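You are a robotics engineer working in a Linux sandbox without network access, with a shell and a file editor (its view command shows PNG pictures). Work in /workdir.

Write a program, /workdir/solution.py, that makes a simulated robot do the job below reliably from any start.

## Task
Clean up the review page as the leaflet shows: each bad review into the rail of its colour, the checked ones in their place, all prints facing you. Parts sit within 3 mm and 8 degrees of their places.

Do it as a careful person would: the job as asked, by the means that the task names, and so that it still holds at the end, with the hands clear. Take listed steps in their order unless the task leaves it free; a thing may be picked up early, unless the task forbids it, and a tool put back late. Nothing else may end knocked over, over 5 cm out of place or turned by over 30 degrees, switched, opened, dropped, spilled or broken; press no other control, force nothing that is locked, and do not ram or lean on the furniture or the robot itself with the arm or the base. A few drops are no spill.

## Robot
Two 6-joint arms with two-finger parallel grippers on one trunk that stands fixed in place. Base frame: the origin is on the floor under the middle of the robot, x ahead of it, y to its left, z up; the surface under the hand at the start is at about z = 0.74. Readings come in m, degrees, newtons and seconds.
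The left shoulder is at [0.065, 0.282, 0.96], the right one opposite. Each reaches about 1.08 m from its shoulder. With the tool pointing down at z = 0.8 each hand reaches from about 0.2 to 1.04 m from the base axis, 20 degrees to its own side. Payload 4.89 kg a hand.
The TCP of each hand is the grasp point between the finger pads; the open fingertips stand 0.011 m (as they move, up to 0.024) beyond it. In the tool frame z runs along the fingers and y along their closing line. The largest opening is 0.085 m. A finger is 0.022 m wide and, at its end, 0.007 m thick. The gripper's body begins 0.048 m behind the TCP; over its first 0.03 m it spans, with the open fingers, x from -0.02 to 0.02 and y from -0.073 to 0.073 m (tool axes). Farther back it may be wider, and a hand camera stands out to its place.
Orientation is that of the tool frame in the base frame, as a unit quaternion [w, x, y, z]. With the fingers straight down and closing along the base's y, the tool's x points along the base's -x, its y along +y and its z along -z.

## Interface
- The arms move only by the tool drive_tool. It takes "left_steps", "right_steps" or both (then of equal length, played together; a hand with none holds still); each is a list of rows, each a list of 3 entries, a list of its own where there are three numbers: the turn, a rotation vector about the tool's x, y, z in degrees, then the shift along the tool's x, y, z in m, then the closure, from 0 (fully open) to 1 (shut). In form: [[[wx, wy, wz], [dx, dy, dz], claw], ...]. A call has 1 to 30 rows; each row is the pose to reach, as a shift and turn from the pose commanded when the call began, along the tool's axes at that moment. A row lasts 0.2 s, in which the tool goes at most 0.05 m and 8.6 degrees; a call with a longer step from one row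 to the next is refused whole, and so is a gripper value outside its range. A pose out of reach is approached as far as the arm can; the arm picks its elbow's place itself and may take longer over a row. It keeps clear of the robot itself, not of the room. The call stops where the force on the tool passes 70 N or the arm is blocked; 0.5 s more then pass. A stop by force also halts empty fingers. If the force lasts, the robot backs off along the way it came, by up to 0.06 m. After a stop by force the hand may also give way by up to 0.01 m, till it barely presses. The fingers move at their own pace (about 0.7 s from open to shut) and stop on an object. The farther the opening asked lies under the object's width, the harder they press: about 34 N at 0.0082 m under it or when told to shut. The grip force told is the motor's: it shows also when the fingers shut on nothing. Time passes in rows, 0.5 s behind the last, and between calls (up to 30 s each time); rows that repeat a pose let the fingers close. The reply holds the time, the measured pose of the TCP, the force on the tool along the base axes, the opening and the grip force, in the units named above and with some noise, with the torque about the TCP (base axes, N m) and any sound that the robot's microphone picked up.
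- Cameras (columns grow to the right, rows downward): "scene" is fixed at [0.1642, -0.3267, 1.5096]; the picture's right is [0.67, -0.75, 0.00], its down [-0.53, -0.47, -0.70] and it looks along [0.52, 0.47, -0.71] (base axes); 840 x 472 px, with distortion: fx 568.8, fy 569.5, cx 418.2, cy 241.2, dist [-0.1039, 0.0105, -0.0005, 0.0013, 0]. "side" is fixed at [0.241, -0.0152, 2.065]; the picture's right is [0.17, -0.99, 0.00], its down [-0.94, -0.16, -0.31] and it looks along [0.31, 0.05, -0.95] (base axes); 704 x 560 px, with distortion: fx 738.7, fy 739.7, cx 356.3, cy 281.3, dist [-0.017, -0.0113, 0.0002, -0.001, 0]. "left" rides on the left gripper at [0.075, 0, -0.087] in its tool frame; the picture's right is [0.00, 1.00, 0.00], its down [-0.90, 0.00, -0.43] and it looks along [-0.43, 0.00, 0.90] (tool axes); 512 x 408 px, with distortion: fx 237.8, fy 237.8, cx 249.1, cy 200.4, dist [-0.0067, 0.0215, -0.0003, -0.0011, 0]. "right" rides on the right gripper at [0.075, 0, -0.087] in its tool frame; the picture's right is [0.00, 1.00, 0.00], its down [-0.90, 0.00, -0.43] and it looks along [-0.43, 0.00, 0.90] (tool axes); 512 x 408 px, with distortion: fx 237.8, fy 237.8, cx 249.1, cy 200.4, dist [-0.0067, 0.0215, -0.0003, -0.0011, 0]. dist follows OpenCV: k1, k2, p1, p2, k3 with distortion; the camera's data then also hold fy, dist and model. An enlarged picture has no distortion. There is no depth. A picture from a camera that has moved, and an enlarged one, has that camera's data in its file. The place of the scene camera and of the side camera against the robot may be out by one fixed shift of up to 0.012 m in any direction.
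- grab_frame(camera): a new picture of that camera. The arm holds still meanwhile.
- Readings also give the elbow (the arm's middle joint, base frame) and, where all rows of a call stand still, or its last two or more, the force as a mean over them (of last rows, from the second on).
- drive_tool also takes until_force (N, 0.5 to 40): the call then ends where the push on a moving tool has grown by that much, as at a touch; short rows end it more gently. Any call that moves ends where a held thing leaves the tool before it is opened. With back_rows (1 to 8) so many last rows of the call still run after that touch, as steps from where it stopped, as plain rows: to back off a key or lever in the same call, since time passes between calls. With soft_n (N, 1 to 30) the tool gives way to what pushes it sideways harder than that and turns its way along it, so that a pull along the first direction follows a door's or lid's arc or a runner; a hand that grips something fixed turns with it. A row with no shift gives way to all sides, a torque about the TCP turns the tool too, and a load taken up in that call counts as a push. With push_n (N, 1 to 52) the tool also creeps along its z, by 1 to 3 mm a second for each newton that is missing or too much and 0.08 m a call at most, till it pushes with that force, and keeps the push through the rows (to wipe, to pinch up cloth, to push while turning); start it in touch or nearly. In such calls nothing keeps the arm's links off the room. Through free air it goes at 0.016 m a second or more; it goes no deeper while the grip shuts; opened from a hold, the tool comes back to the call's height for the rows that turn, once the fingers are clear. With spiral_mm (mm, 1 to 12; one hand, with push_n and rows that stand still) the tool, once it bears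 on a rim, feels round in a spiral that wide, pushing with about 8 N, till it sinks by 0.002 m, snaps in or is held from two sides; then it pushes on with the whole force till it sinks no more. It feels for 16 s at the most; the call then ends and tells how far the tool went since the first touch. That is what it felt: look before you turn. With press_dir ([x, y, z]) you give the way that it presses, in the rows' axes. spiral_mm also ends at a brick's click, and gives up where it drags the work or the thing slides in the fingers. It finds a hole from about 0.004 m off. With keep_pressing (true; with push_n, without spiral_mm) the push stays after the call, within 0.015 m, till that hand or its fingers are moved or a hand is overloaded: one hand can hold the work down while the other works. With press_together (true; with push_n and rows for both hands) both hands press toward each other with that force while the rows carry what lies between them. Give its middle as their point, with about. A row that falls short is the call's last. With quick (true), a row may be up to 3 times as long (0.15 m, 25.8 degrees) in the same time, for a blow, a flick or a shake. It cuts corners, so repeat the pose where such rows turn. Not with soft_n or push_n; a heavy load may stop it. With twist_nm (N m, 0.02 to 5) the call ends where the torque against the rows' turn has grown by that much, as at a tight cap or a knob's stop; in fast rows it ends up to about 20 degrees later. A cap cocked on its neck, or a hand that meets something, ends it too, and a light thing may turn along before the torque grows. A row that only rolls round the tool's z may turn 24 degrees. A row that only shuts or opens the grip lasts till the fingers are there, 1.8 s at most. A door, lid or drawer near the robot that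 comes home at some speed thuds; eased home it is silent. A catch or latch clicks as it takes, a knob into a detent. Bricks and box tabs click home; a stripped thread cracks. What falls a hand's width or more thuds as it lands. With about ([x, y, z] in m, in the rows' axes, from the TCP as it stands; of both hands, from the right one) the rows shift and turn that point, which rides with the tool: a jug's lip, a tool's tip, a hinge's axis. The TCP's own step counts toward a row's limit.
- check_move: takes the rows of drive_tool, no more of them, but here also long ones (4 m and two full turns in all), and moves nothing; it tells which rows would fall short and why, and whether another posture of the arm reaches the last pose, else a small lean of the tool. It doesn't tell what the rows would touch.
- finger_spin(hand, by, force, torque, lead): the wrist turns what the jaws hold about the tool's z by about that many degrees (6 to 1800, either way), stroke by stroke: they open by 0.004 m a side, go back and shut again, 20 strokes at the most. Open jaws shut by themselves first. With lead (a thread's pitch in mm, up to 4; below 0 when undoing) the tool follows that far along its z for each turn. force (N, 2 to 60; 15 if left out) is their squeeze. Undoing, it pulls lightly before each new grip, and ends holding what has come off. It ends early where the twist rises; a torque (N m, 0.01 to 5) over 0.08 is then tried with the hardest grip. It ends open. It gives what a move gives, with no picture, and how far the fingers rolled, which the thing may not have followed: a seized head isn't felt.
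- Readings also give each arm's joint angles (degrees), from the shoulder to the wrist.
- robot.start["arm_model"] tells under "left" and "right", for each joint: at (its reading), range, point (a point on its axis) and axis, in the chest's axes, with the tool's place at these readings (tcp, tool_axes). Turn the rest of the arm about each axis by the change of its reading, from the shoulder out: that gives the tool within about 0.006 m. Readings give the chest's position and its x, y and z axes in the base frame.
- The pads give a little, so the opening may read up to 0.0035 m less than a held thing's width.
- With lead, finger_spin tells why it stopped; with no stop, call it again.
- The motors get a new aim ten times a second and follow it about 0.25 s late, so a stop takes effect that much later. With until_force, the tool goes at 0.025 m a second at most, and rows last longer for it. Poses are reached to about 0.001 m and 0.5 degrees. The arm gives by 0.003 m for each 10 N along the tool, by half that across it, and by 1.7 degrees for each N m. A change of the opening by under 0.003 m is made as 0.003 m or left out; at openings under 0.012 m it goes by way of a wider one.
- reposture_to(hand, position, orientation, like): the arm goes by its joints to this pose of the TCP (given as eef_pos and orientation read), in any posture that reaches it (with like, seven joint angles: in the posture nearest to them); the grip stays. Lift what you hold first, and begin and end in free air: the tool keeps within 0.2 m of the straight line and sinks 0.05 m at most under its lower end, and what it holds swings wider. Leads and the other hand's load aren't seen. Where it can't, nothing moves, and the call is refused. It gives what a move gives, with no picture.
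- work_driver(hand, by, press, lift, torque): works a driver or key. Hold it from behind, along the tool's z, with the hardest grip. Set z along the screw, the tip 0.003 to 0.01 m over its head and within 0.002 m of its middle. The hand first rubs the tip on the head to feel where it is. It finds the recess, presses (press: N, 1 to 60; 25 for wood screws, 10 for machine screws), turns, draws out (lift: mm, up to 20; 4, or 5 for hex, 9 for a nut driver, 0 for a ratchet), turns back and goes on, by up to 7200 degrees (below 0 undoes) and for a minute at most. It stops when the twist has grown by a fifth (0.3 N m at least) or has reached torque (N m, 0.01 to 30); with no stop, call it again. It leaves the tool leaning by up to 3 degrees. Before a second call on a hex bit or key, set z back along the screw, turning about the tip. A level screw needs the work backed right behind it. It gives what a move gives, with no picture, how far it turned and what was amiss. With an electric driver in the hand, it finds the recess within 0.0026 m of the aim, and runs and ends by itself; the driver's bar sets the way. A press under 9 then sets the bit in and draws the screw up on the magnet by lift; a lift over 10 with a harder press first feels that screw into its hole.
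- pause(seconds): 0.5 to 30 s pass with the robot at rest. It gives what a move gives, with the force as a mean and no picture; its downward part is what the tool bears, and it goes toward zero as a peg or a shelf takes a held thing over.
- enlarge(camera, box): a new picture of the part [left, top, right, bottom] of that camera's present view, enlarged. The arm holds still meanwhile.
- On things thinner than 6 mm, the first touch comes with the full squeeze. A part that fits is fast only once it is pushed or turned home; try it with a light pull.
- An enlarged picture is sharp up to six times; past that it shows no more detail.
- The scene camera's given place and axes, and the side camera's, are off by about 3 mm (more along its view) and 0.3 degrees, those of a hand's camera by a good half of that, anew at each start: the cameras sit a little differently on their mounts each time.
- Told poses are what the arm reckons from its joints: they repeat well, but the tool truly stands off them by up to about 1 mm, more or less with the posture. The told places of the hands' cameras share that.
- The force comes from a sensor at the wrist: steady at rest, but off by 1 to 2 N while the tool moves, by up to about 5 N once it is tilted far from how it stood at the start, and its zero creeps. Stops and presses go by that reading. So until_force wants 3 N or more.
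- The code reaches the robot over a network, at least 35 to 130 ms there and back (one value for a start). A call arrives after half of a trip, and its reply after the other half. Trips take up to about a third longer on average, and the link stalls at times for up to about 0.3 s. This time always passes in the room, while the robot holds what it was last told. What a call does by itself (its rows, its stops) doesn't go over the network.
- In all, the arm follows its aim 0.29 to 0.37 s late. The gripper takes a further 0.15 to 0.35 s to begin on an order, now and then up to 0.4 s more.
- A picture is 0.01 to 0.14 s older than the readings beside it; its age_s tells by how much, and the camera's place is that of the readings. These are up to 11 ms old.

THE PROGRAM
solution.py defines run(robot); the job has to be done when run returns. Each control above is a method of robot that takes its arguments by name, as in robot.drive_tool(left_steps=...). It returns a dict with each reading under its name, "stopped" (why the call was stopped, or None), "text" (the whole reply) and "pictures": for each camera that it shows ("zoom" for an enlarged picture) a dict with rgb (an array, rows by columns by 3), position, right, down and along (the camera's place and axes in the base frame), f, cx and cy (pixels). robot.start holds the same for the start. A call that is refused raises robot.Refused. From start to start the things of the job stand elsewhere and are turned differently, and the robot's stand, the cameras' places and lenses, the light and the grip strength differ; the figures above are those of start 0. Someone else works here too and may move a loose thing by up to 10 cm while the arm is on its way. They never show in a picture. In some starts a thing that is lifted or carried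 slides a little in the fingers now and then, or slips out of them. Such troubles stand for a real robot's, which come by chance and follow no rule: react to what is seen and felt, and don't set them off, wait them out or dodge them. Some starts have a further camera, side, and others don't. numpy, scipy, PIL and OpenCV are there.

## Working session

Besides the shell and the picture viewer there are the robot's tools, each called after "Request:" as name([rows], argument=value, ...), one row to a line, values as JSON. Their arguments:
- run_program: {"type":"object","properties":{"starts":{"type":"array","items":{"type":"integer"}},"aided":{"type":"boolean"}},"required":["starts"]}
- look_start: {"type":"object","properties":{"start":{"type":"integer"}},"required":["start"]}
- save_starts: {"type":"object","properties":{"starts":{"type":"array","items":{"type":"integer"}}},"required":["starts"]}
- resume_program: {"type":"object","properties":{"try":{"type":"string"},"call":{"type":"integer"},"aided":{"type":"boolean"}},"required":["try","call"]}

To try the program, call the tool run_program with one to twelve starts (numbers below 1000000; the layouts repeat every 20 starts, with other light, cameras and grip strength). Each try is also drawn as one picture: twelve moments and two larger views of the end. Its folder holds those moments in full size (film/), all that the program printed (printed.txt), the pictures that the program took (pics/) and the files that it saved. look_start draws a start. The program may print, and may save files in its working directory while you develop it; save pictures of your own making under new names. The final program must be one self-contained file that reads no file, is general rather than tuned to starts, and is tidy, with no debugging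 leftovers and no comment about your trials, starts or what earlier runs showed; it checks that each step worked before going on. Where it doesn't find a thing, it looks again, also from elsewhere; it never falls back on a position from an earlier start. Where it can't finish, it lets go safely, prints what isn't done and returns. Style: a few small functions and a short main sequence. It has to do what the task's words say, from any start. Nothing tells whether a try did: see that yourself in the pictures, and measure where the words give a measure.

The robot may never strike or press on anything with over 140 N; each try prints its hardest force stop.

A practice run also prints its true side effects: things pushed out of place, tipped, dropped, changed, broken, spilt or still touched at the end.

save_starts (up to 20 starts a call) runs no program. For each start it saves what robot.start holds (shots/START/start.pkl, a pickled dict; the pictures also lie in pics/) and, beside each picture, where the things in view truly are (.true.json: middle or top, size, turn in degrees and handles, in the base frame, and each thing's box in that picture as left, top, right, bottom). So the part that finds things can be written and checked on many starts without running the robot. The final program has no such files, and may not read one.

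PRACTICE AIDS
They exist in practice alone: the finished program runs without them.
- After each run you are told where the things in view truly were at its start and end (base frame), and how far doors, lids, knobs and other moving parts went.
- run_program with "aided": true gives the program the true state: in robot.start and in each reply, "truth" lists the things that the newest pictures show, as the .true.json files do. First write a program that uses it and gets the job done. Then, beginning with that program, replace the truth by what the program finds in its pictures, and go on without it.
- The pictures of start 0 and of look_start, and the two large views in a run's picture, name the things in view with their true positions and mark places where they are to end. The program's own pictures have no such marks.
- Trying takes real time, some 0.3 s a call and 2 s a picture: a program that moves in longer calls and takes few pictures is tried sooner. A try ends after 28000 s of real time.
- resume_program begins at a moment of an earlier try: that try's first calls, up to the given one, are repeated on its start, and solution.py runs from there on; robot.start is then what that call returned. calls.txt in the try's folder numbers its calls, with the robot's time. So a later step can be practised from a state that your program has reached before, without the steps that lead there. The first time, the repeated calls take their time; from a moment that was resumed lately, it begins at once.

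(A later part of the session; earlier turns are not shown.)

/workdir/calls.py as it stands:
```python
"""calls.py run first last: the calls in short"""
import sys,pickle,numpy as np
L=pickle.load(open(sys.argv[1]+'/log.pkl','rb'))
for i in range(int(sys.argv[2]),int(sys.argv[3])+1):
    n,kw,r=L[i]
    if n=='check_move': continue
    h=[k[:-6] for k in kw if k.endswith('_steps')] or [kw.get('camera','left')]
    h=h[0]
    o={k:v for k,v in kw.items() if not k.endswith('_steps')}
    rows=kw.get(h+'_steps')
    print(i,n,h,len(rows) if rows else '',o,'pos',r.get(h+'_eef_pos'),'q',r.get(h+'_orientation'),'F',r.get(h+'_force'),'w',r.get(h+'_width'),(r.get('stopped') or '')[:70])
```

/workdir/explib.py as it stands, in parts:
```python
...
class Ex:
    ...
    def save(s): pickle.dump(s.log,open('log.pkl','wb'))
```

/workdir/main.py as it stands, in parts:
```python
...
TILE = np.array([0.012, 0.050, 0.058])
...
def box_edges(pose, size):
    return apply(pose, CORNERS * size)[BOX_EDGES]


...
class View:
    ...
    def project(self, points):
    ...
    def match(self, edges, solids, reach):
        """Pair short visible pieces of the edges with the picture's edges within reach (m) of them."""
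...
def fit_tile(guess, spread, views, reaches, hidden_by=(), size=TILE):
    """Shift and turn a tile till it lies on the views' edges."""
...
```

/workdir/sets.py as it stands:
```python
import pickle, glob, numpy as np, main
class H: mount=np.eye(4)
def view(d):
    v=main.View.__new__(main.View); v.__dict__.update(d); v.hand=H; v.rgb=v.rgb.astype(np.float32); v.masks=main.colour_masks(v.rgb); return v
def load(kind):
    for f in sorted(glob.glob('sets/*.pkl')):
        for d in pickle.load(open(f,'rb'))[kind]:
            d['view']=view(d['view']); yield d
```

Request:
run_program(starts=[137,102,103,106,108,111], aided=true)

```text
start 137: the program ran to its end; ended at 1155 s after 751 calls; force stops 0; side effects: none; picture: runs/020_start137/film.png
truly, at the start (base frame, m): fake review tile middle [0.525, 0.221, 0.789], turned -90.0 degrees; spam tile middle [0.525, 0.159, 0.789], turned -90.0 degrees; complaint tile middle [0.525, 0.097, 0.789], turned -90.0 degrees; spam tile middle [0.6, 0.252, 0.811], turned -90.0 degrees; complaint tile middle [0.6, 0.19, 0.811], turned -90.0 degrees; fake review tile middle [0.6, 0.128, 0.811], turned -90.0 degrees; spam tile middle [0.6, 0.066, 0.811], turned -90.0 degrees; five-star tile middle [0.517, -0.064, 0.781], turned -91.0 degrees; four-star tile middle [0.517, -0.126, 0.781], turned -91.0 degrees; four-star tile middle [0.585, -0.065, 0.781], turned 89.0 degrees; five-star tile middle [0.585, -0.127, 0.781], turned -91.0 degrees; five-star tile middle [0.654, -0.035, 0.781], turned -91.0 degrees; four-star tile middle [0.653, -0.097, 0.781], turned -91.0 degrees; five-star tile middle [0.652, -0.159, 0.781], turned 89.0 degrees; tile holder middle [0.585, -0.096, 0.754], turned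 -91.0 degrees; leaflet middle [0.824, 0.223, 0.873], turned -88.0 degrees
truly, at the end (base frame, m): fake review tile middle [0.555, 0.367, 0.799], turned -90.0 degrees; spam tile middle [0.623, 0.336, 0.815], turned -90.0 degrees; complaint tile middle [0.487, 0.366, 0.783], turned -90.0 degrees; spam tile middle [0.623, 0.46, 0.815], turned -90.0 degrees; complaint tile middle [0.487, 0.429, 0.783], turned -90.0 degrees; fake review tile middle [0.555, 0.429, 0.799], turned -90.0 degrees; spam tile middle [0.623, 0.398, 0.815], turned -90.0 degrees; five-star tile middle [0.6, 0.252, 0.811], turned -90.0 degrees; four-star tile middle [0.525, 0.221, 0.789], turned -90.0 degrees; four-star tile middle [0.525, 0.159, 0.789], turned -90.0 degrees; five-star tile middle [0.6, 0.19, 0.811], turned -90.0 degrees; five-star tile middle [0.6, 0.128, 0.811], turned -90.0 degrees; four-star tile middle [0.525, 0.097, 0.789], turned -91.0 degrees; five-star tile middle [0.6, 0.066, 0.811], turned -90.0 degrees; face plate middle [0.513, -0.535, 0.764], turned -90.0 degrees; plate rest middle [0.555, -0.535, 0.747], turned -90.0 degrees
troubles 4 staged 8 pushes 18 cpu 77 | Done: all tiles sit in their places.

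start 102: the program ran to its end; ended at 796 s after 546 calls; force stops 0; side effects: none; picture: runs/020_start102/film.png
truly, at the start (base frame, m): fake review tile middle [0.575, 0.021, 0.789], turned -90.0 degrees; spam tile middle [0.575, -0.041, 0.789], turned -90.0 degrees; complaint tile middle [0.575, -0.103, 0.789], turned -90.0 degrees; spam tile middle [0.65, 0.052, 0.811], turned -90.0 degrees; complaint tile middle [0.65, -0.01, 0.811], turned -90.0 degrees; fake review tile middle [0.65, -0.072, 0.811], turned -90.0 degrees; spam tile middle [0.65, -0.134, 0.811], turned -90.0 degrees; five-star tile middle [0.541, -0.269, 0.781], turned -89.0 degrees; four-star tile middle [0.543, -0.331, 0.781], turned -89.0 degrees; four-star tile middle [0.609, -0.267, 0.781], turned 91.0 degrees; five-star tile middle [0.611, -0.329, 0.781], turned -89.0 degrees; five-star tile middle [0.676, -0.234, 0.781], turned -89.0 degrees; four-star tile middle [0.678, -0.296, 0.781], turned -89.0 degrees; five-star tile middle [0.68, -0.358, 0.781], turned 91.0 degrees; tile holder middle [0.61, -0.298, 0.754], turned -89.0 degrees; leaflet middle [0.877, 0.085, 0.873], turned -99.0 degrees
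truly, at the end (base frame, m): fake review tile middle [0.605, 0.167, 0.799], turned -90.0 degrees; spam tile middle [0.673, 0.136, 0.815], turned -90.0 degrees; complaint tile middle [0.537, 0.167, 0.783], turned -90.0 degrees; spam tile middle [0.673, 0.26, 0.815], turned -90.0 degrees; complaint tile middle [0.537, 0.229, 0.783], turned -90.0 degrees; fake review tile middle [0.605, 0.229, 0.799], turned -90.0 degrees; spam tile middle [0.673, 0.198, 0.815], turned -90.0 degrees; five-star tile middle [0.65, 0.052, 0.811], turned -90.0 degrees; four-star tile middle [0.575, 0.021, 0.789], turned -90.0 degrees; four-star tile middle [0.575, -0.041, 0.789], turned -90.0 degrees; five-star tile middle [0.65, -0.072, 0.811], turned -90.0 degrees; five-star tile middle [0.65, -0.01, 0.811], turned -90.0 degrees; four-star tile middle [0.575, -0.103, 0.789], turned -90.0 degrees; five-star tile middle [0.65, -0.134, 0.811], turned -90.0 degrees; caddy middle [0.52, 0.52, 0.757], turned -90.0 degrees; dusting brush middle [0.705, 0.455, 0.797], turned -90.0 degrees
troubles 2 staged 4 pushes 17 cpu 44 | Done: all tiles sit in their places.

start 103: the program ran to its end; ended at 808 s after 584 calls; force stops 0; side effects: none; picture: runs/020_start103/film.png
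truly, at the start (base frame, m): fake review tile middle [0.575, 0.021, 0.789], turned -90.0 degrees; spam tile middle [0.575, -0.041, 0.789], turned -90.0 degrees; complaint tile middle [0.575, -0.103, 0.789], turned -90.0 degrees; spam tile middle [0.65, 0.052, 0.811], turned -90.0 degrees; complaint tile middle [0.65, -0.01, 0.811], turned -90.0 degrees; fake review tile middle [0.65, -0.072, 0.811], turned -90.0 degrees; spam tile middle [0.65, -0.134, 0.811], turned -90.0 degrees; five-star tile middle [0.543, -0.277, 0.781], turned -88.0 degrees; four-star tile middle [0.546, -0.339, 0.781], turned -88.0 degrees; four-star tile middle [0.611, -0.275, 0.781], turned 92.0 degrees; five-star tile middle [0.613, -0.337, 0.781], turned -88.0 degrees; five-star tile middle [0.678, -0.241, 0.781], turned -88.0 degrees; four-star tile middle [0.68, -0.303, 0.781], turned -88.0 degrees; five-star tile middle [0.683, -0.365, 0.781], turned 92.0 degrees; tile holder middle [0.612, -0.306, 0.754], turned -88.0 degrees; leaflet middle [0.854, -0.045, 0.873], turned -95.0 degrees
truly, at the end (base frame, m): fake review tile middle [0.605, 0.167, 0.799], turned -90.0 degrees; spam tile middle [0.673, 0.136, 0.815], turned -90.0 degrees; complaint tile middle [0.537, 0.167, 0.783], turned -90.0 degrees; spam tile middle [0.673, 0.26, 0.815], turned -90.0 degrees; complaint tile middle [0.537, 0.229, 0.783], turned -90.0 degrees; fake review tile middle [0.605, 0.229, 0.799], turned -90.0 degrees; spam tile middle [0.673, 0.198, 0.815], turned -90.0 degrees; five-star tile middle [0.65, 0.052, 0.811], turned -90.0 degrees; four-star tile middle [0.575, 0.021, 0.789], turned -90.0 degrees; four-star tile middle [0.575, -0.041, 0.789], turned -90.0 degrees; five-star tile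 middle [0.65, -0.072, 0.811], turned -90.0 degrees; five-star tile middle [0.65, -0.01, 0.811], turned -90.0 degrees; four-star tile middle [0.575, -0.103, 0.789], turned -90.0 degrees; five-star tile middle [0.65, -0.134, 0.811], turned -90.0 degrees; caddy middle [0.52, 0.52, 0.757], turned -90.0 degrees; dusting brush middle [0.705, 0.455, 0.797], turned -90.0 degrees
troubles 3 staged 2 pushes 18 cpu 44 | Done: all tiles sit in their places.

start 106: the program ran to its end; ended at 839 s after 550 calls; force stops 0; side effects: none; picture: runs/020_start106/film.png
truly, at the start (base frame, m): fake review tile middle [0.625, 0.121, 0.789], turned -90.0 degrees; spam tile middle [0.625, 0.059, 0.789], turned -90.0 degrees; complaint tile middle [0.625, -0.003, 0.789], turned -90.0 degrees; spam tile middle [0.7, 0.152, 0.811], turned -90.0 degrees; complaint tile middle [0.7, 0.09, 0.811], turned -90.0 degrees; fake review tile middle [0.7, 0.028, 0.811], turned -90.0 degrees; spam tile middle [0.7, -0.034, 0.811], turned -90.0 degrees; five-star tile middle [0.588, -0.169, 0.781], turned -92.0 degrees; four-star tile middle [0.585, -0.231, 0.781], turned -92.0 degrees; four-star tile middle [0.656, -0.171, 0.781], turned 88.0 degrees; five-star tile middle [0.653, -0.233, 0.781], turned -92.0 degrees; five-star tile middle [0.725, -0.143, 0.781], turned -92.0 degrees; four-star tile middle [0.723, -0.205, 0.781], turned -92.0 degrees; five-star tile middle [0.72, -0.267, 0.781], turned 88.0 degrees; tile holder middle [0.655, -0.202, 0.754], turned -92.0 degrees; leaflet middle [0.9, 0.161, 0.873], turned -88.0 degrees
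truly, at the end (base frame, m): fake review tile middle [0.655, 0.267, 0.799], turned -90.0 degrees; spam tile middle [0.723, 0.236, 0.815], turned -90.0 degrees; complaint tile middle [0.587, 0.267, 0.783], turned -89.0 degrees; spam tile middle [0.723, 0.36, 0.815], turned -90.0 degrees; complaint tile middle [0.587, 0.329, 0.783], turned -90.0 degrees; fake review tile middle [0.655, 0.329, 0.799], turned -90.0 degrees; spam tile middle [0.723, 0.298, 0.815], turned -90.0 degrees; five-star tile middle [0.7, 0.152, 0.811], turned -90.0 degrees; four-star tile middle [0.625, 0.121, 0.789], turned -90.0 degrees; four-star tile middle [0.625, 0.059, 0.789], turned -90.0 degrees; five-star tile middle [0.7, 0.09, 0.811], turned -90.0 degrees; five-star tile middle [0.7, 0.028, 0.811], turned -90.0 degrees; four-star tile middle [0.625, -0.003, 0.789], turned -90.0 degrees; five-star tile middle [0.7, -0.034, 0.811], turned -90.0 degrees; caddy middle [0.57, 0.62, 0.757], turned -90.0 degrees; face plate middle [0.613, -0.635, 0.764], turned -90.0 degrees
troubles 2 staged 4 pushes 16 cpu 45 | Done: all tiles sit in their places.

start 108: the program ran to its end; ended at 1025 s after 644 calls; force stops 0; side effects: none; picture: runs/020_start108/film.png
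truly, at the start (base frame, m): fake review tile middle [0.625, 0.071, 0.789], turned -90.0 degrees; spam tile middle [0.625, 0.009, 0.789], turned -90.0 degrees; complaint tile middle [0.625, -0.053, 0.789], turned -90.0 degrees; spam tile middle [0.7, 0.102, 0.811], turned -90.0 degrees; complaint tile middle [0.7, 0.04, 0.811], turned -90.0 degrees; fake review tile middle [0.7, -0.022, 0.811], turned -90.0 degrees; spam tile middle [0.7, -0.084, 0.811], turned -90.0 degrees; five-star tile middle [0.61, -0.218, 0.781], turned -91.0 degrees; four-star tile middle [0.609, -0.28, 0.781], turned -91.0 degrees; four-star tile middle [0.678, -0.218, 0.781], turned 89.0 degrees; five-star tile middle [0.677, -0.28, 0.781], turned -91.0 degrees; five-star tile middle [0.746, -0.188, 0.781], turned -91.0 degrees; four-star tile middle [0.746, -0.25, 0.781], turned -91.0 degrees; five-star tile middle [0.745, -0.312, 0.781], turned 89.0 degrees; tile holder middle [0.678, -0.249, 0.754], turned -91.0 degrees
truly, at the end (base frame, m): fake review tile middle [0.655, 0.217, 0.799], turned -90.0 degrees; spam tile middle [0.723, 0.186, 0.815], turned -90.0 degrees; complaint tile middle [0.587, 0.217, 0.783], turned -90.0 degrees; spam tile middle [0.723, 0.31, 0.815], turned -90.0 degrees; complaint tile middle [0.587, 0.279, 0.783], turned -90.0 degrees; fake review tile middle [0.655, 0.279, 0.799], turned -90.0 degrees; spam tile middle [0.723, 0.248, 0.815], turned -90.0 degrees; five-star tile middle [0.7, 0.103, 0.811], turned -90.0 degrees; four-star tile middle [0.625, 0.071, 0.789], turned -90.0 degrees; four-star tile middle [0.625, 0.01, 0.789], turned -90.0 degrees; five-star tile middle [0.7, 0.04, 0.811], turned -90.0 degrees; five-star tile middle [0.7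, -0.022, 0.811], turned -90.0 degrees; four-star tile middle [0.625, -0.053, 0.789], turned -90.0 degrees; five-star tile middle [0.7, -0.084, 0.811], turned -90.0 degrees; caddy middle [0.57, 0.57, 0.757], turned -90.0 degrees; face plate middle [0.613, -0.685, 0.764], turned -90.0 degrees
troubles 3 staged 2 pushes 14 cpu 65 | Done: all tiles sit in their places.

start 111: the program ran to its end; ended at 717 s after 514 calls; force stops 0; side effects: none; picture: runs/020_start111/film.png
truly, at the start (base frame, m): fake review tile middle [0.625, 0.121, 0.789], turned -90.0 degrees; spam tile middle [0.625, 0.059, 0.789], turned -90.0 degrees; complaint tile middle [0.625, -0.003, 0.789], turned -90.0 degrees; spam tile middle [0.7, 0.152, 0.811], turned -90.0 degrees; complaint tile middle [0.7, 0.09, 0.811], turned -90.0 degrees; fake review tile middle [0.7, 0.028, 0.811], turned -90.0 degrees; spam tile middle [0.7, -0.034, 0.811], turned -90.0 degrees; five-star tile middle [0.519, -0.171, 0.781], turned -94.0 degrees; four-star tile middle [0.515, -0.233, 0.781], turned -94.0 degrees; four-star tile middle [0.587, -0.175, 0.781], turned 86.0 degrees; five-star tile middle [0.583, -0.237, 0.781], turned -94.0 degrees; five-star tile middle [0.657, -0.149, 0.781], turned -94.0 degrees; four-star tile middle [0.652, -0.211, 0.781], turned -94.0 degrees; five-star tile middle [0.648, -0.273, 0.781], turned 86.0 degrees; tile holder middle [0.585, -0.206, 0.754], turned -94.0 degrees; leaflet middle [0.904, -0.001, 0.873], turned -103.0 degrees
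truly, at the end (base frame, m): fake review tile middle [0.655, 0.267, 0.799], turned -90.0 degrees; spam tile middle [0.723, 0.236, 0.815], turned -91.0 degrees; complaint tile middle [0.587, 0.267, 0.783], turned -90.0 degrees; spam tile middle [0.723, 0.36, 0.815], turned -90.0 degrees; complaint tile middle [0.587, 0.329, 0.783], turned -90.0 degrees; fake review tile middle [0.655, 0.329, 0.799], turned -90.0 degrees; spam tile middle [0.723, 0.298, 0.815], turned -90.0 degrees; five-star tile middle [0.7, 0.152, 0.811], turned -91.0 degrees; four-star tile middle [0.625, 0.121, 0.789], turned -90.0 degrees; four-star tile middle [0.625, 0.059, 0.789], turned -90.0 degrees; five-star tile middle [0.7, 0.09, 0.811], turned -90.0 degrees; five-star tile middle [0.7, 0.028, 0.811], turned -91.0 degrees; four-star tile middle [0.625, -0.003, 0.789], turned -90.0 degrees; five-star tile middle [0.7, -0.034, 0.811], turned -90.0 degrees; caddy middle [0.57, 0.62, 0.757], turned -90.0 degrees; face plate middle [0.613, -0.635, 0.764], turned -90.0 degrees
troubles 2 staged 0 pushes 15 cpu 38 | Done: all tiles sit in their places.
```

```bash
cd /workdir; python tr.py runs/020_start* | sed -E 's/find holder \[[^]]*\] \[[^]]*\]/FH/g; s/staged move \[[^]]*\]/SM/g' | cut -c1-400; for r in 102 103; do echo $r; grep -E "^move green|Trouble|^read page" runs/020_start$r/out.txt | tail -22; done
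```

```text
== runs/020_start102
FH rim in in in in in DROP 
  @231 v1 blue [0.565, 0.157, 0.767] tilt56 err0.8 0.67/1.0 c[0.04 0.09 ] p0/16 T-12 [0.05, 0.012] 0 11 S[ 0.6 0.2 -0.7] 0.0499 
  @258 v1 blue [0.513, 0.019, 0.776] tilt0 err1.2 0.94/1.0 c[0.03 0.78 ] T0 [] 90 0 in in DROP 
  @329 v1 green [0.6, -0.007, 0.776] tilt0 err1.5 0.86/1.0 c[1.33  ] p0/30 T-29 [0.012, 0.012] 90 0 S[ 0. 0.3 -1.1] 0.0121 
  @356 v1 green [0.511, -0.041, 0.776] tilt0 err1.1 0.89/0.99 c[1.14 0.04 ] T0 [] 90 0 in in rim in in FH in in rim in
== runs/020_start103
FH rim in in rim in in rim in DROP 
  @247 v1 blue [0.544, 0.161, 0.799] tilt0 err1.5 0.77/0.96 c[0.03 0.98 ] T0 [] 88 0 in rim in in !![327]the left arm's move ended early: out of reach S[ 0.6 -0.1 -0.2] 0.012 
  @385 v1 green [0.514, -0.04, 0.777] tilt0 err1.3 0.84/0.97 c[0.05 1.31 ] T0 [] 90 0 in in in FH in #496 heard: thud #496 stopped in row 18 (right hand): the held thing left the to !![490]the right arm's move ended early: stopped in row 18 
  @513 v1 yellow [0.575, -0.152, 0.777] tilt0 err0.8 0.94/0.83 c[0.82 0.08 0.05 0.03] p0/24 T-29 [0.012, 0.012] 6 15 S[ 1. 0.5 -0.5] 0.012 
  @539 v1 yellow [0.514, -0.041, 0.778] tilt0 err1.0 0.94/0.8 c[0.03 0.84 ] T0 [] 90 1 in in
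== runs/020_start106
FH in in rim in in DROP 
  @217 v2 orange [0.582, 0.03, 0.754] tilt90 err1.8 0.97/0.95 c[0.01 0.01 ] p0/16 T108 [0.058, 0.012] 9 45 S[ 0.2 0.2 10.3] 0.0581 
  @244 v1 orange [0.568, 0.123, 0.773] tilt90 err1.6 0.93/0.97 c[0.63 0.02 ] p0/44 T-39 [0.012, 0.012] 93 45 S[0.3 0.4 0.7] 0.0118 
  @271 v1 orange [0.565, 0.06, 0.777] tilt0 err1.1 0.93/1.0 c[ 0.63 0.03] T0 [] 90 0 in in rim rim spiral in SM FH in in SM FH in in DROP 
  @505 v1 yellow [0.617, -0.023, 0.805] tilt0 err1.2 0.94/0.85 c[0.01 0.02 0.03 0.85] T0 [] 23 0 in in
== runs/020_start108
FH in in in in in in in in #279 heard: thud #279 stopped in row 14 (right hand): the held thing left the to !![273]the right arm's move ended early: stopped in row 14 
  @296 v1 green [0.667, -0.01, 0.777] tilt0 err0.8 0.67/0.95 c[1.58 0.17 ] p0/8 T-28 [0.05, 0.011] 0 0 S[0.2 0.4 0.2] 0.0501 
  @322 v1 green [0.563, 0.01, 0.776] tilt0 err1.5 0.91/1.0 c[ 1.46 0.03] T0 [] 90 0 in in in in DROP 
  @440 v1 yellow [0.658, -0.119, 0.753] tilt90 err1.2 0.95/0.92 c[0.01 0.02 ] p0/4 T346 [0.058, 0.012] -2 1 S[ 0.6 -0.3 -0. ] 0.0579 
  @466 v1 yellow [0.566, 0.124, 0.754] tilt90 err0.5 0.99/0.93 c[0.01 0.01 ] p0/26 T7 [0.05, 0.011] 0 45 S[ 0.8 -0.2 7.4] 0.0501 
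  @493 v1 yellow [0.545, -0.052, 0.753] tilt104 err1.0 0.97/0.97 c[0.01 0.01 ] p0/45 T1 [0.05, 0.011] -2 31 S[-0.2 0.8 1. ] 0.0501 
  @520 v1 yellow [0.563, 0.011, 0.775] tilt180 err1.9 0.95/0.97 c[0.03 0.01 0.01 0.75] p0/36 T58 [0.012, 0.012] 0 45 S[0.7 0.3 0.3] 0.012 
  @547 v1 yellow [0.566, -0.049, 0.773] tilt90 err1.1 0.99/0.97 c[0.8 0.01 0.02 0.01] p0/44 T-45 [0.012, 0.012] 0 45 S[-0.2 0.4 0.3] 0.012 
  @574 v1 yellow [0.564, 0.011, 0.776] tilt0 err1.0 0.97/0.97 c[ 0.03 0.75] T0 [] 121 0 #582 stopped in row 4 (right hand): the held thing left the too !![574]the right arm's move ended early: stopped in row 4  
  @599 v1 yellow [0.564, 0.011, 0.776] tilt0 err1.1 0.97/0.98 c[ 0.03 0.76] T0 [] 121 0 in in
== runs/020_start111
FH in in rim in in in in in FH in FH in in in in in !![417]the yellow tile doesn't sit right !![482]the lost yellow tile can't be found in
== runs/020_start137
FH rim in in rim in in in in rim in DROP 
  @299 v2 green [0.547, -0.007, 0.775] tilt180 err2.8 0.93/0.96 c[ 0.02 1.58] p0/30 T65 [0.012, 0.012] -89 30 S[ 0.4 -0.1 16.6] 0.012 
  @327 v1 green [0.456, 0.157, 0.773] tilt90 err0.8 0.94/0.96 c[0.03 1.67 0.03 0.03] p0/46 T-46 [0.012, 0.012] 0 45 S[ 0.3 0.4 -0.2] 0.012 
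  @355 v1 green [0.465, 0.158, 0.776] tilt0 err2.2 0.9/1.0 c[ 1.43 0.04] T0 [] 90 0 in DROP 
  @403 v1 green [0.57, 0.138, 0.776] tilt0 err1.7 0.63/1.0 c[ 0.17 1.59] p0/8 T-18 [0.05, 0.011] -5 15 S[-0.2 0.1 -0.8] 0.05 
  @429 v1 green [0.464, 0.158, 0.776] tilt0 err1.6 0.93/1.0 c[ 1.33 0.03] T0 [] 90 0 in DROP 
  @477 v1 green [0.577, 0.114, 0.776] tilt0 err1.6 0.83/0.99 c[ 0.1 1.41] p0/6 T-11 [0.05, 0.012] -1 30 S[ 0.4 -0. -0.7] 0.05 
  @503 v1 green [0.465, 0.158, 0.776] tilt0 err1.3 0.88/1.0 c[1.32 0.04 ] T0 [] 90 0 in SM FH in rim in SM FH in DROP 
  @644 v1 yellow [0.469, 0.167, 0.753] tilt90 err1.7 0.97/0.81 c[0.01 0.01 ] p0/16 T111 [0.058, 0.012] -17 45 S[ 0.4 -0.4 0.2] 0.058 
  @672 v1 yellow [0.466, 0.096, 0.773] tilt90 err1.3 0.96/0.94 c[0.73 0.01 0.02 0.02] p0/34 T48 [0.012, 0.012] 1 30 S[0.4 0.5 0.3] 0.012 
  @698 v1 yellow [0.466, 0.218, 0.773] tilt90 err0.9 0.95/0.86 c[ 0.01 0.66] p0/28 T-45 [0.012, 0.012] 119 46 S[-0.1 0.7 4.3] 0.012 
  @726 v1 yellow [0.466, 0.16, 0.776] tilt0 err1.9 0.93/1.0 c[ 0.03 0.79] T0 [] 88 0 in
102
read page [0.    0.031] blue 0.949
read page [0.    0.093] red 1.076
read page [0.023 0.301] red 1.178
read page [0.023 0.239] red 1.171
read page [0.023 0.177] red 1.116
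read page [-0.045  0.27 ] orange 0.92
read page [-0.045  0.208] orange 0.915
Trouble: the left arm's move ended early: staged drop
read page [-0.113  0.27 ] blue 0.997
read page [-0.113  0.208] blue 0.964
move green left holder [-0.068  0.031] False
Trouble: the left arm's move ended early: staged drop
read page [0.    0.093] green 1.209
move green left holder [0.068 0.062] False
read page [0.    0.031] green 1.343
move green right holder [ 0.    -0.031] False
read page [ 0.    -0.031] green 1.429
move green right holder [ 0.068 -0.062] True
read page [ 0.    -0.093] green 1.399
read page [-0.075  0.062] yellow 0.89
read page [-0.075  0.   ] yellow 0.888
read page [-0.075 -0.062] yellow 0.901
103
read page [0.    0.093] red 1.058
read page [0.023 0.301] red 1.031
read page [0.023 0.239] red 1.031
read page [0.023 0.177] red 1.025
read page [-0.045  0.27 ] orange 0.856
read page [-0.045  0.208] orange 0.815
Trouble: the left arm's move ended early: staged drop
read page [-0.113  0.27 ] blue 1.151
read page [-0.113  0.208] blue 1.214
move green left holder [-0.068  0.031] False
read page [0.    0.093] green 1.393
move green left holder [0.068 0.062] False
Trouble: the left arm's move ended early: out of reach
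read page [0.    0.031] green 1.56
move green right holder [ 0.    -0.031] False
read page [ 0.    -0.031] green 1.643
move green right holder [ 0.068 -0.062] True
read page [ 0.    -0.093] green 1.571
read page [-0.075  0.062] yellow 0.894
Trouble: the right arm's move ended early: stopped in row 18 (right hand): the held thing left the tool; the commanded pose is now the measured one
read page [-0.075  0.   ] yellow 0.881
read page [-0.075 -0.062] yellow 0.908
```

```bash
cd /workdir && grep -v "strays\|pic " runs/020_start111/out.txt | tail -32 | cut -c1-140; python calls.py runs/020_start103 327 337 | cut -c1-200;  python - <<'EOF'
import pickle,numpy as np
L=pickle.load(open('runs/020_start103/log.pkl','rb'))
for i in range(320,340):
    if 'out of reach' in L[i][2].get('text',''): print(i,L[i][0],[l for l in L[i][2]['text'].split('\n') if 'reach' in l or 'angles' in l])
for run,a,b in (('020_start106',217,232),('020_start108',466,482),('020_start137',299,315)):
    L=pickle.load(open(f'runs/{run}/log.pkl','rb'))
    for i in range(a,b):
        n,kw,r=L[i]
        if n=='drive_tool':
            h=[k[:-6] for k in kw if k.endswith('_steps')][0]
            print(run,i,kw.get('until_force'),r[h+'_eef_pos'],r[h+'_force'],r[h+'_moment'],r[h+'_width'],(r['stopped'] or '')[:20])
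EOF
```

```text
  relocate page [0.47 0.08] 0.01 0.79
read page [-0.075  0.062] yellow 0.843
  misfit [-0.   0.1  0.2] [-0.1 -0.4 -0.1] [1.   0.77 0.67 0.64]
move yellow right holder [0.    0.031] True
  relocate holder [0.25 0.46] -3.91 0.9
  held 0 0.97 [-0.6 -1.   1. ] [-0.5 -0.   0. ] 1.0
  relocate page [-0.29  0.27] 0.02 0.93
  over [ 0.42  0.14 20.  ]
  pushed [-0.83  0.14  1.5 ]
  relocate page [ 0.38 -0.14] -0.02 0.75
read page [-0.075  0.   ] yellow 0.833
  misfit [-0.   0.1  0.7] [-0.1  0.1 -0. ] [0.76 0.77 0.81 0.67]
Trouble: the yellow tile doesn't sit right
  relocate page [-0.    0.07] -0.05 0.81
read page [-0.075  0.   ] yellow 0.825
  misfit [-0.   0.2  0.3] [-0.1  0.4 -0. ] [0.77 0.75 0.85 0.7 ]
  relocate page [ 0.07 -0.13] -0.08 0.74
read page [-0.075 -0.062] None 0.061
Trouble: the lost yellow tile can't be found
  relocate page [-0.35 -0.31] -0.18 0.67
read page [-0.075  0.   ] yellow 0.721
  misfit [-0.   0.2 -0.6] [-0.   0.7 -0.2] [0.81 0.76 0.81 0.85]
move yellow left holder [0.068 0.   ] False
  relocate holder [-0.04 -0.62] -3.95 0.76
  held 0 0.96 [-0.1  1.3 -0.2] [-0.1  0.  -0. ] 1.0
  relocate page [0.6  0.24] -0.12 0.85
  over [-0.18 -0.26 19.83]
  pushed [-0.02 -0.38  0.64]
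  relocate page [-0.38  0.01] -0.19 0.68
read page [-0.075 -0.062] yellow 0.705
  misfit [-0.  -0.6  0. ] [-0.   0.8  0.2] [0.77 0.84 0.77 0.46]
Done: all tiles sit in their places.
327 grab_frame left  {'camera': 'left'} pos None q None F None w None 
328 drive_tool left 2 {'until_force': 12} pos [0.6794, -0.2405, 0.8503] q [-0.002, 0.72, -0.694, 0.001] F [0.4, 0.3, 0.1] w 0.0244 
329 drive_tool left 7 {'until_force': 6} pos [0.679, -0.2405, 0.8003] q [0.002, 0.72, -0.694, 0.001] F [0.3, 0.0, 0.3] w 0.0244 
330 drive_tool left 2 {} pos [0.679, -0.2405, 0.8004] q [0.002, 0.72, -0.694, 0.001] F [0.3, 0.2, 0.4] w 0.012 
331 drive_tool left 5 {} pos [0.6789, -0.2403, 0.8247] q [0.002, 0.72, -0.694, 0.001] F [0.0, 0.3, -0.3] w 0.012 
020_start106 219 None [0.5277, 0.023, 0.9253] [0.6, 1.4, -0.4] [-0.09, 0.03, -0.16] 0.0703 
020_start106 220 12 [0.5277, 0.0226, 0.8065] [0.5, 1.0, 0.3] [-0.06, 0.09, -0.12] 0.0703 
020_start106 221 6 [0.5633, 0.0276, 0.7717] [0.6, 0.5, 0.2] [-0.04, 0.09, -0.08] 0.0703 
020_start106 222 None [0.5632, 0.0276, 0.7719] [0.6, 0.9, 0.2] [-0.07, 0.09, -0.11] 0.0581 
020_start106 223 None [0.5632, 0.0278, 0.7963] [0.2, 0.7, -0.4] [-0.04, 0.0, -0.11] 0.0581 
020_start106 224 None [0.5829, 0.1193, 0.9251] [0.0, 0.7, -2.0] [-0.08, 0.18, 0.05] 0.0581 
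020_start106 225 12 [0.5834, 0.1196, 0.8356] [0.7, 0.7, -1.9] [-0.08, 0.25, 0.05] 0.0581 
020_start106 226 4 [0.5832, 0.1192, 0.8017] [0.4, 1.2, -1.8] [-0.13, 0.22, 0.09] 0.0581 stopped in row 14 (l
020_start106 227 None [0.5832, 0.1192, 0.8016] [0.4, 1.4, -2.0] [-0.15, 0.25, 0.11] 0.0707 
020_start106 228 12 [0.6186, 0.119, 0.837] [0.3, 1.4, -2.0] [-0.16, 0.26, 0.1] 0.0707 
020_start106 230 None [0.5637, 0.1189, 0.9656] [0.4, 0.1, -1.1] [0.0, 0.05, 0.0] 0.0851 
020_start106 231 None [0.5625, 0.1185, 0.9648] [0.2, -0.2, -0.8] [0.04, 0.03, 0.01] 0.0851 
020_start108 468 None [0.5106, 0.1248, 0.926] [-1.3, -1.7, -2.0] [0.1, -0.27, 0.19] 0.0621 
020_start108 469 12 [0.5116, 0.1245, 0.8065] [-0.8, -2.0, -1.0] [0.13, -0.13, 0.26] 0.0621 
020_start108 470 6 [0.5473, 0.1237, 0.7728] [-0.3, -1.3, -1.1] [0.07, -0.09, 0.14] 0.0621 
020_start108 471 None [0.5474, 0.1238, 0.7727] [-1.1, -0.9, -1.4] [0.02, -0.18, 0.09] 0.0501 
020_start108 472 None [0.5474, 0.1242, 0.7974] [-0.7, -1.7, -1.6] [0.13, -0.15, 0.19] 0.0501 
020_start108 473 None [0.5808, -0.0497, 0.9267] [-0.9, 0.2, 1.0] [0.05, -0.24, 0.04] 0.0501 
020_start108 474 12 [0.5816, -0.0505, 0.8397] [-1.0, -0.2, 1.4] [0.1, -0.31, -0.01] 0.0501 
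020_start108 475 4 [0.5826, -0.051, 0.8027] [-0.9, -0.2, 1.2] [0.08, -0.3, -0.01] 0.0501 stopped in row 15 (r
020_start108 476 None [0.5826, -0.051, 0.8028] [-0.8, 0.0, 1.4] [0.06, -0.27, 0.01] 0.0627 
020_start108 477 12 [0.6178, -0.0513, 0.8377] [-1.2, -0.5, 1.3] [0.11, -0.31, -0.05] 0.0627 
020_start108 479 None [0.562, -0.0505, 0.9651] [-0.2, -1.2, -0.1] [0.18, -0.03, -0.02] 0.0849 
020_start108 480 None [0.5624, -0.0516, 0.9649] [-0.6, -1.2, -0.1] [0.16, -0.11, -0.03] 0.0849 
020_start137 301 None [0.5467, 0.0204, 0.9254] [0.5, 1.0, -0.2] [-0.1, 0.1, -0.03] 0.0243 
020_start137 302 12 [0.5459, 0.0196, 0.821] [0.1, 0.9, -0.2] [-0.1, 0.04, 0.0] 0.0243 
020_start137 303 6 [0.5478, -0.0053, 0.7782] [0.0, 0.3, 0.0] [-0.01, 0.04, 0.04] 0.0243 
020_start137 304 None [0.5478, -0.0052, 0.7783] [0.1, 0.2, -0.1] [-0.02, 0.05, 0.01] 0.012 
020_start137 305 None [0.5475, -0.0054, 0.8032] [0.7, 0.2, -1.0] [-0.04, 0.1, -0.08] 0.012 
020_start137 306 None [0.4913, 0.1098, 0.9252] [1.0, 0.3, 0.1] [-0.07, 0.08, 0.02] 0.012 
020_start137 307 None [0.4683, 0.159, 0.925] [0.6, 1.1, 0.8] [-0.08, -0.04, 0.07] 0.012 
020_start137 308 12 [0.4685, 0.1591, 0.819] [0.3, 1.3, 0.8] [-0.13, -0.07, 0.11] 0.012 
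020_start137 309 4 [0.4683, 0.159, 0.7909] [0.5, 1.2, 1.7] [-0.14, -0.16, 0.09] 0.012 stopped in row 12 (l
020_start137 310 None [0.4683, 0.159, 0.7909] [0.4, 1.2, 1.3] [-0.12, -0.1, 0.09] 0.0239 
020_start137 311 12 [0.5109, 0.1593, 0.8158] [0.2, 1.7, 0.7] [-0.16, -0.04, 0.15] 0.0239 
020_start137 313 None [0.458, 0.1589, 0.9589] [0.5, 0.2, -0.5] [-0.03, 0.04, -0.03] 0.0851 
020_start137 314 None [0.4483, 0.1583, 0.9645] [0.3, 0.4, -0.3] [-0.03, 0.02, -0.02] 0.0851 
```

```bash
cd /workdir && python - <<'EOF'
import pickle,numpy as np
L=pickle.load(open('runs/020_start103/log.pkl','rb'))
for i in range(326,375):
    n,kw,r=L[i]
    t=[l for l in r.get('text','').split('\n') if 'reach' in l or 'short' in l]
    print(i,n,r.get('left_eef_pos',''),r.get('left_joint angles',''),str(t)[:150]) if n!='check_move' or i<336 else 0
EOF
grep -A4 -B8 "sit right" runs/020_start111/out.txt | grep pic;  grep -n "pic\|misfit" runs/020_start111/out.txt | grep -B1 misfit | tail -12
```

```text
326 drive_tool [0.6795, -0.2408, 0.861] [38.4, 73.5, 0.0, 13.1, 85.9, 90.2, 130.5] []
327 grab_frame   []
328 drive_tool [0.6794, -0.2405, 0.8503] [38.4, 71.6, 0.0, 18.8, 90.4, 90.2, 130.5] []
329 drive_tool [0.679, -0.2405, 0.8003] [38.3, 72.5, 0.0, 24.1, 96.7, 89.7, 130.4] []
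330 drive_tool [0.679, -0.2405, 0.8004] [38.3, 72.5, 0.0, 24.1, 96.8, 89.7, 130.4] []
331 drive_tool [0.6789, -0.2403, 0.8247] [38.3, 71.7, 0.0, 22.1, 94.0, 89.7, 130.4] []
332 check_move   ['left hand would fall short: row 1 (row 1: joint 3 at its end (1 is at the shoulder); short by 0.011 m and 0.0 degrees; another posture of the arm re
333 check_move   ['left hand would fall short: row 1 (row 1: joint 3 at its end (1 is at the shoulder); short by 0.011 m and 0.0 degrees; another posture of the arm re
334 check_move   ['left hand would fall short: row 1 (row 1: joint 3 at its end (1 is at the shoulder); short by 0.011 m and 0.0 degrees; another posture of the arm re
335 check_move   ['left hand would fall short: row 1 (row 1: joint 3 at its end (1 is at the shoulder); short by 0.011 m and 0.0 degrees; another posture of the arm re
363 drive_tool [0.6784, -0.2389, 0.9147] [38.2, 75.0, 0.0, 2.3, 77.4, 89.7, 130.3] ['left hand out of reach, approached as far as the arm can: row 3 (row 3: joint 3 at its end (1 is at the shoulder); short by 0.01 m and 0.0 degrees)'
364 drive_tool [0.6778, -0.2383, 0.9248] [38.2, 72.9, 0.0, 5.2, 78.8, 89.7, 130.3] []
366 drive_tool [0.5126, -0.0419, 0.9271] [33.5, 25.5, 0.0, 90.7, 115.7, 89.8, 123.8] []
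367 drive_tool [0.5133, -0.0401, 0.8415] [33.3, 31.3, 0.0, 96.6, 128.2, 89.7, 123.1] []
368 drive_tool [0.5136, -0.0405, 0.7963] [33.4, 35.3, 0.0, 98.0, 133.6, 89.7, 123.6] []
369 drive_tool [0.5136, -0.0405, 0.7964] [33.4, 35.3, 0.0, 98.0, 133.6, 89.7, 123.6] []
370 drive_tool [0.5133, -0.0403, 0.8464] [33.4, 30.9, 0.0, 96.3, 127.5, 89.7, 123.6] []
372 drive_tool [0.4933, -0.0409, 0.9648] [34.5, 21.5, 0.0, 90.6, 111.9, 89.8, 124.3] []
373 grab_frame   []
      pic 416
      pic 417
      pic 421
      pic 424
--
277:      pic 417
279:  misfit [-0.   0.1  0.7] [-0.1  0.1 -0. ] [0.76 0.77 0.81 0.67]
--
285:      pic 425
287:  misfit [-0.   0.2  0.3] [-0.1  0.4 -0. ] [0.77 0.75 0.85 0.7 ]
--
325:      pic 490
327:  misfit [-0.   0.2 -0.6] [-0.   0.7 -0.2] [0.81 0.76 0.81 0.85]
--
339:      pic 513
341:  misfit [-0.  -0.6  0. ] [-0.   0.8  0.2] [0.77 0.84 0.77 0.46]
```

```bash
cd /workdir && export OMP_NUM_THREADS=1; (python grab_all.py runs/020_start111 runs/019_start110 > /tmp/g1.txt 2>&1 &); python grab_all.py runs/020_start102; sleep 20; cat /tmp/g1.txt; cat > d_tmp.py <<'EOF'
import sets, main, numpy as np, cv2, pickle
from main import *
from PIL import Image
ims=[]
for d in pickle.load(open('sets/020_start111.pkl','rb'))['seat']:
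    if d['i']<380: continue
    v=sets.view(d['view']); im=v.rgb.clip(0,255).astype(np.uint8).copy()
    t,s=fit_tile(d['tile'],(0.0001,0.001,0.004,0.03,0.03,0.03),[v],(0.003,0.002,0.001),d['solids'])
    edges=box_edges(t,TILE)
    i,part,target,normal,w=v.match(edges,[(t,TILE,None),*d['solids']],0.001)
    P=v.project(edges[i,0]+part[:,None]*(edges[i,1]-edges[i,0]))
    for p,q,ww,nn in zip(P,target,w,normal):
        cv2.circle(im,tuple(np.round(p).astype(int).tolist()),3,(255,0,255) if ww==0 else (255,0,0) if abs((p-q)@nn)>0.0006 else (0,255,255),1)
    ims.append(cv2.resize(im,(512,408))); print(d['i'],s)
ims=(ims+ims)[:6]
Image.fromarray(np.vstack([np.hstack(ims[:3]),np.hstack(ims[3:6])])).save('/tmp/a.png')
EOF
python d_tmp.py
```

```text
Traceback (most recent call last):
  File "/workdir/grab_all.py", line 11, in <module>
    rs,mh,rl,cs=M.read_slot,M.measure_held,M.relocate,M.check_seated
                                                      ^^^^^^^^^^^^^^
AttributeError: module 'm' has no attribute 'check_seated'. Did you mean: 'check_seat'?Traceback (most recent call last):
  File "/workdir/grab_all.py", line 11, in <module>
    rs,mh,rl,cs=M.read_slot,M.measure_held,M.relocate,M.check_seated
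                                                      ^^^^^^^^^^^^^^
AttributeError: module 'm' has no attribute 'check_seated'. Did you mean: 'check_seat'?
Traceback (most recent call last):
  File "/workdir/d_tmp.py", line 5, in <module>
    for d in pickle.load(open('sets/020_start111.pkl','rb'))['seat']:
                         ~~~~^^^^^^^^^^^^^^^^^^^^^^^^^^^^^^
FileNotFoundError: [Errno 2] No such file or directory: 'sets/020_start111.pkl'
```

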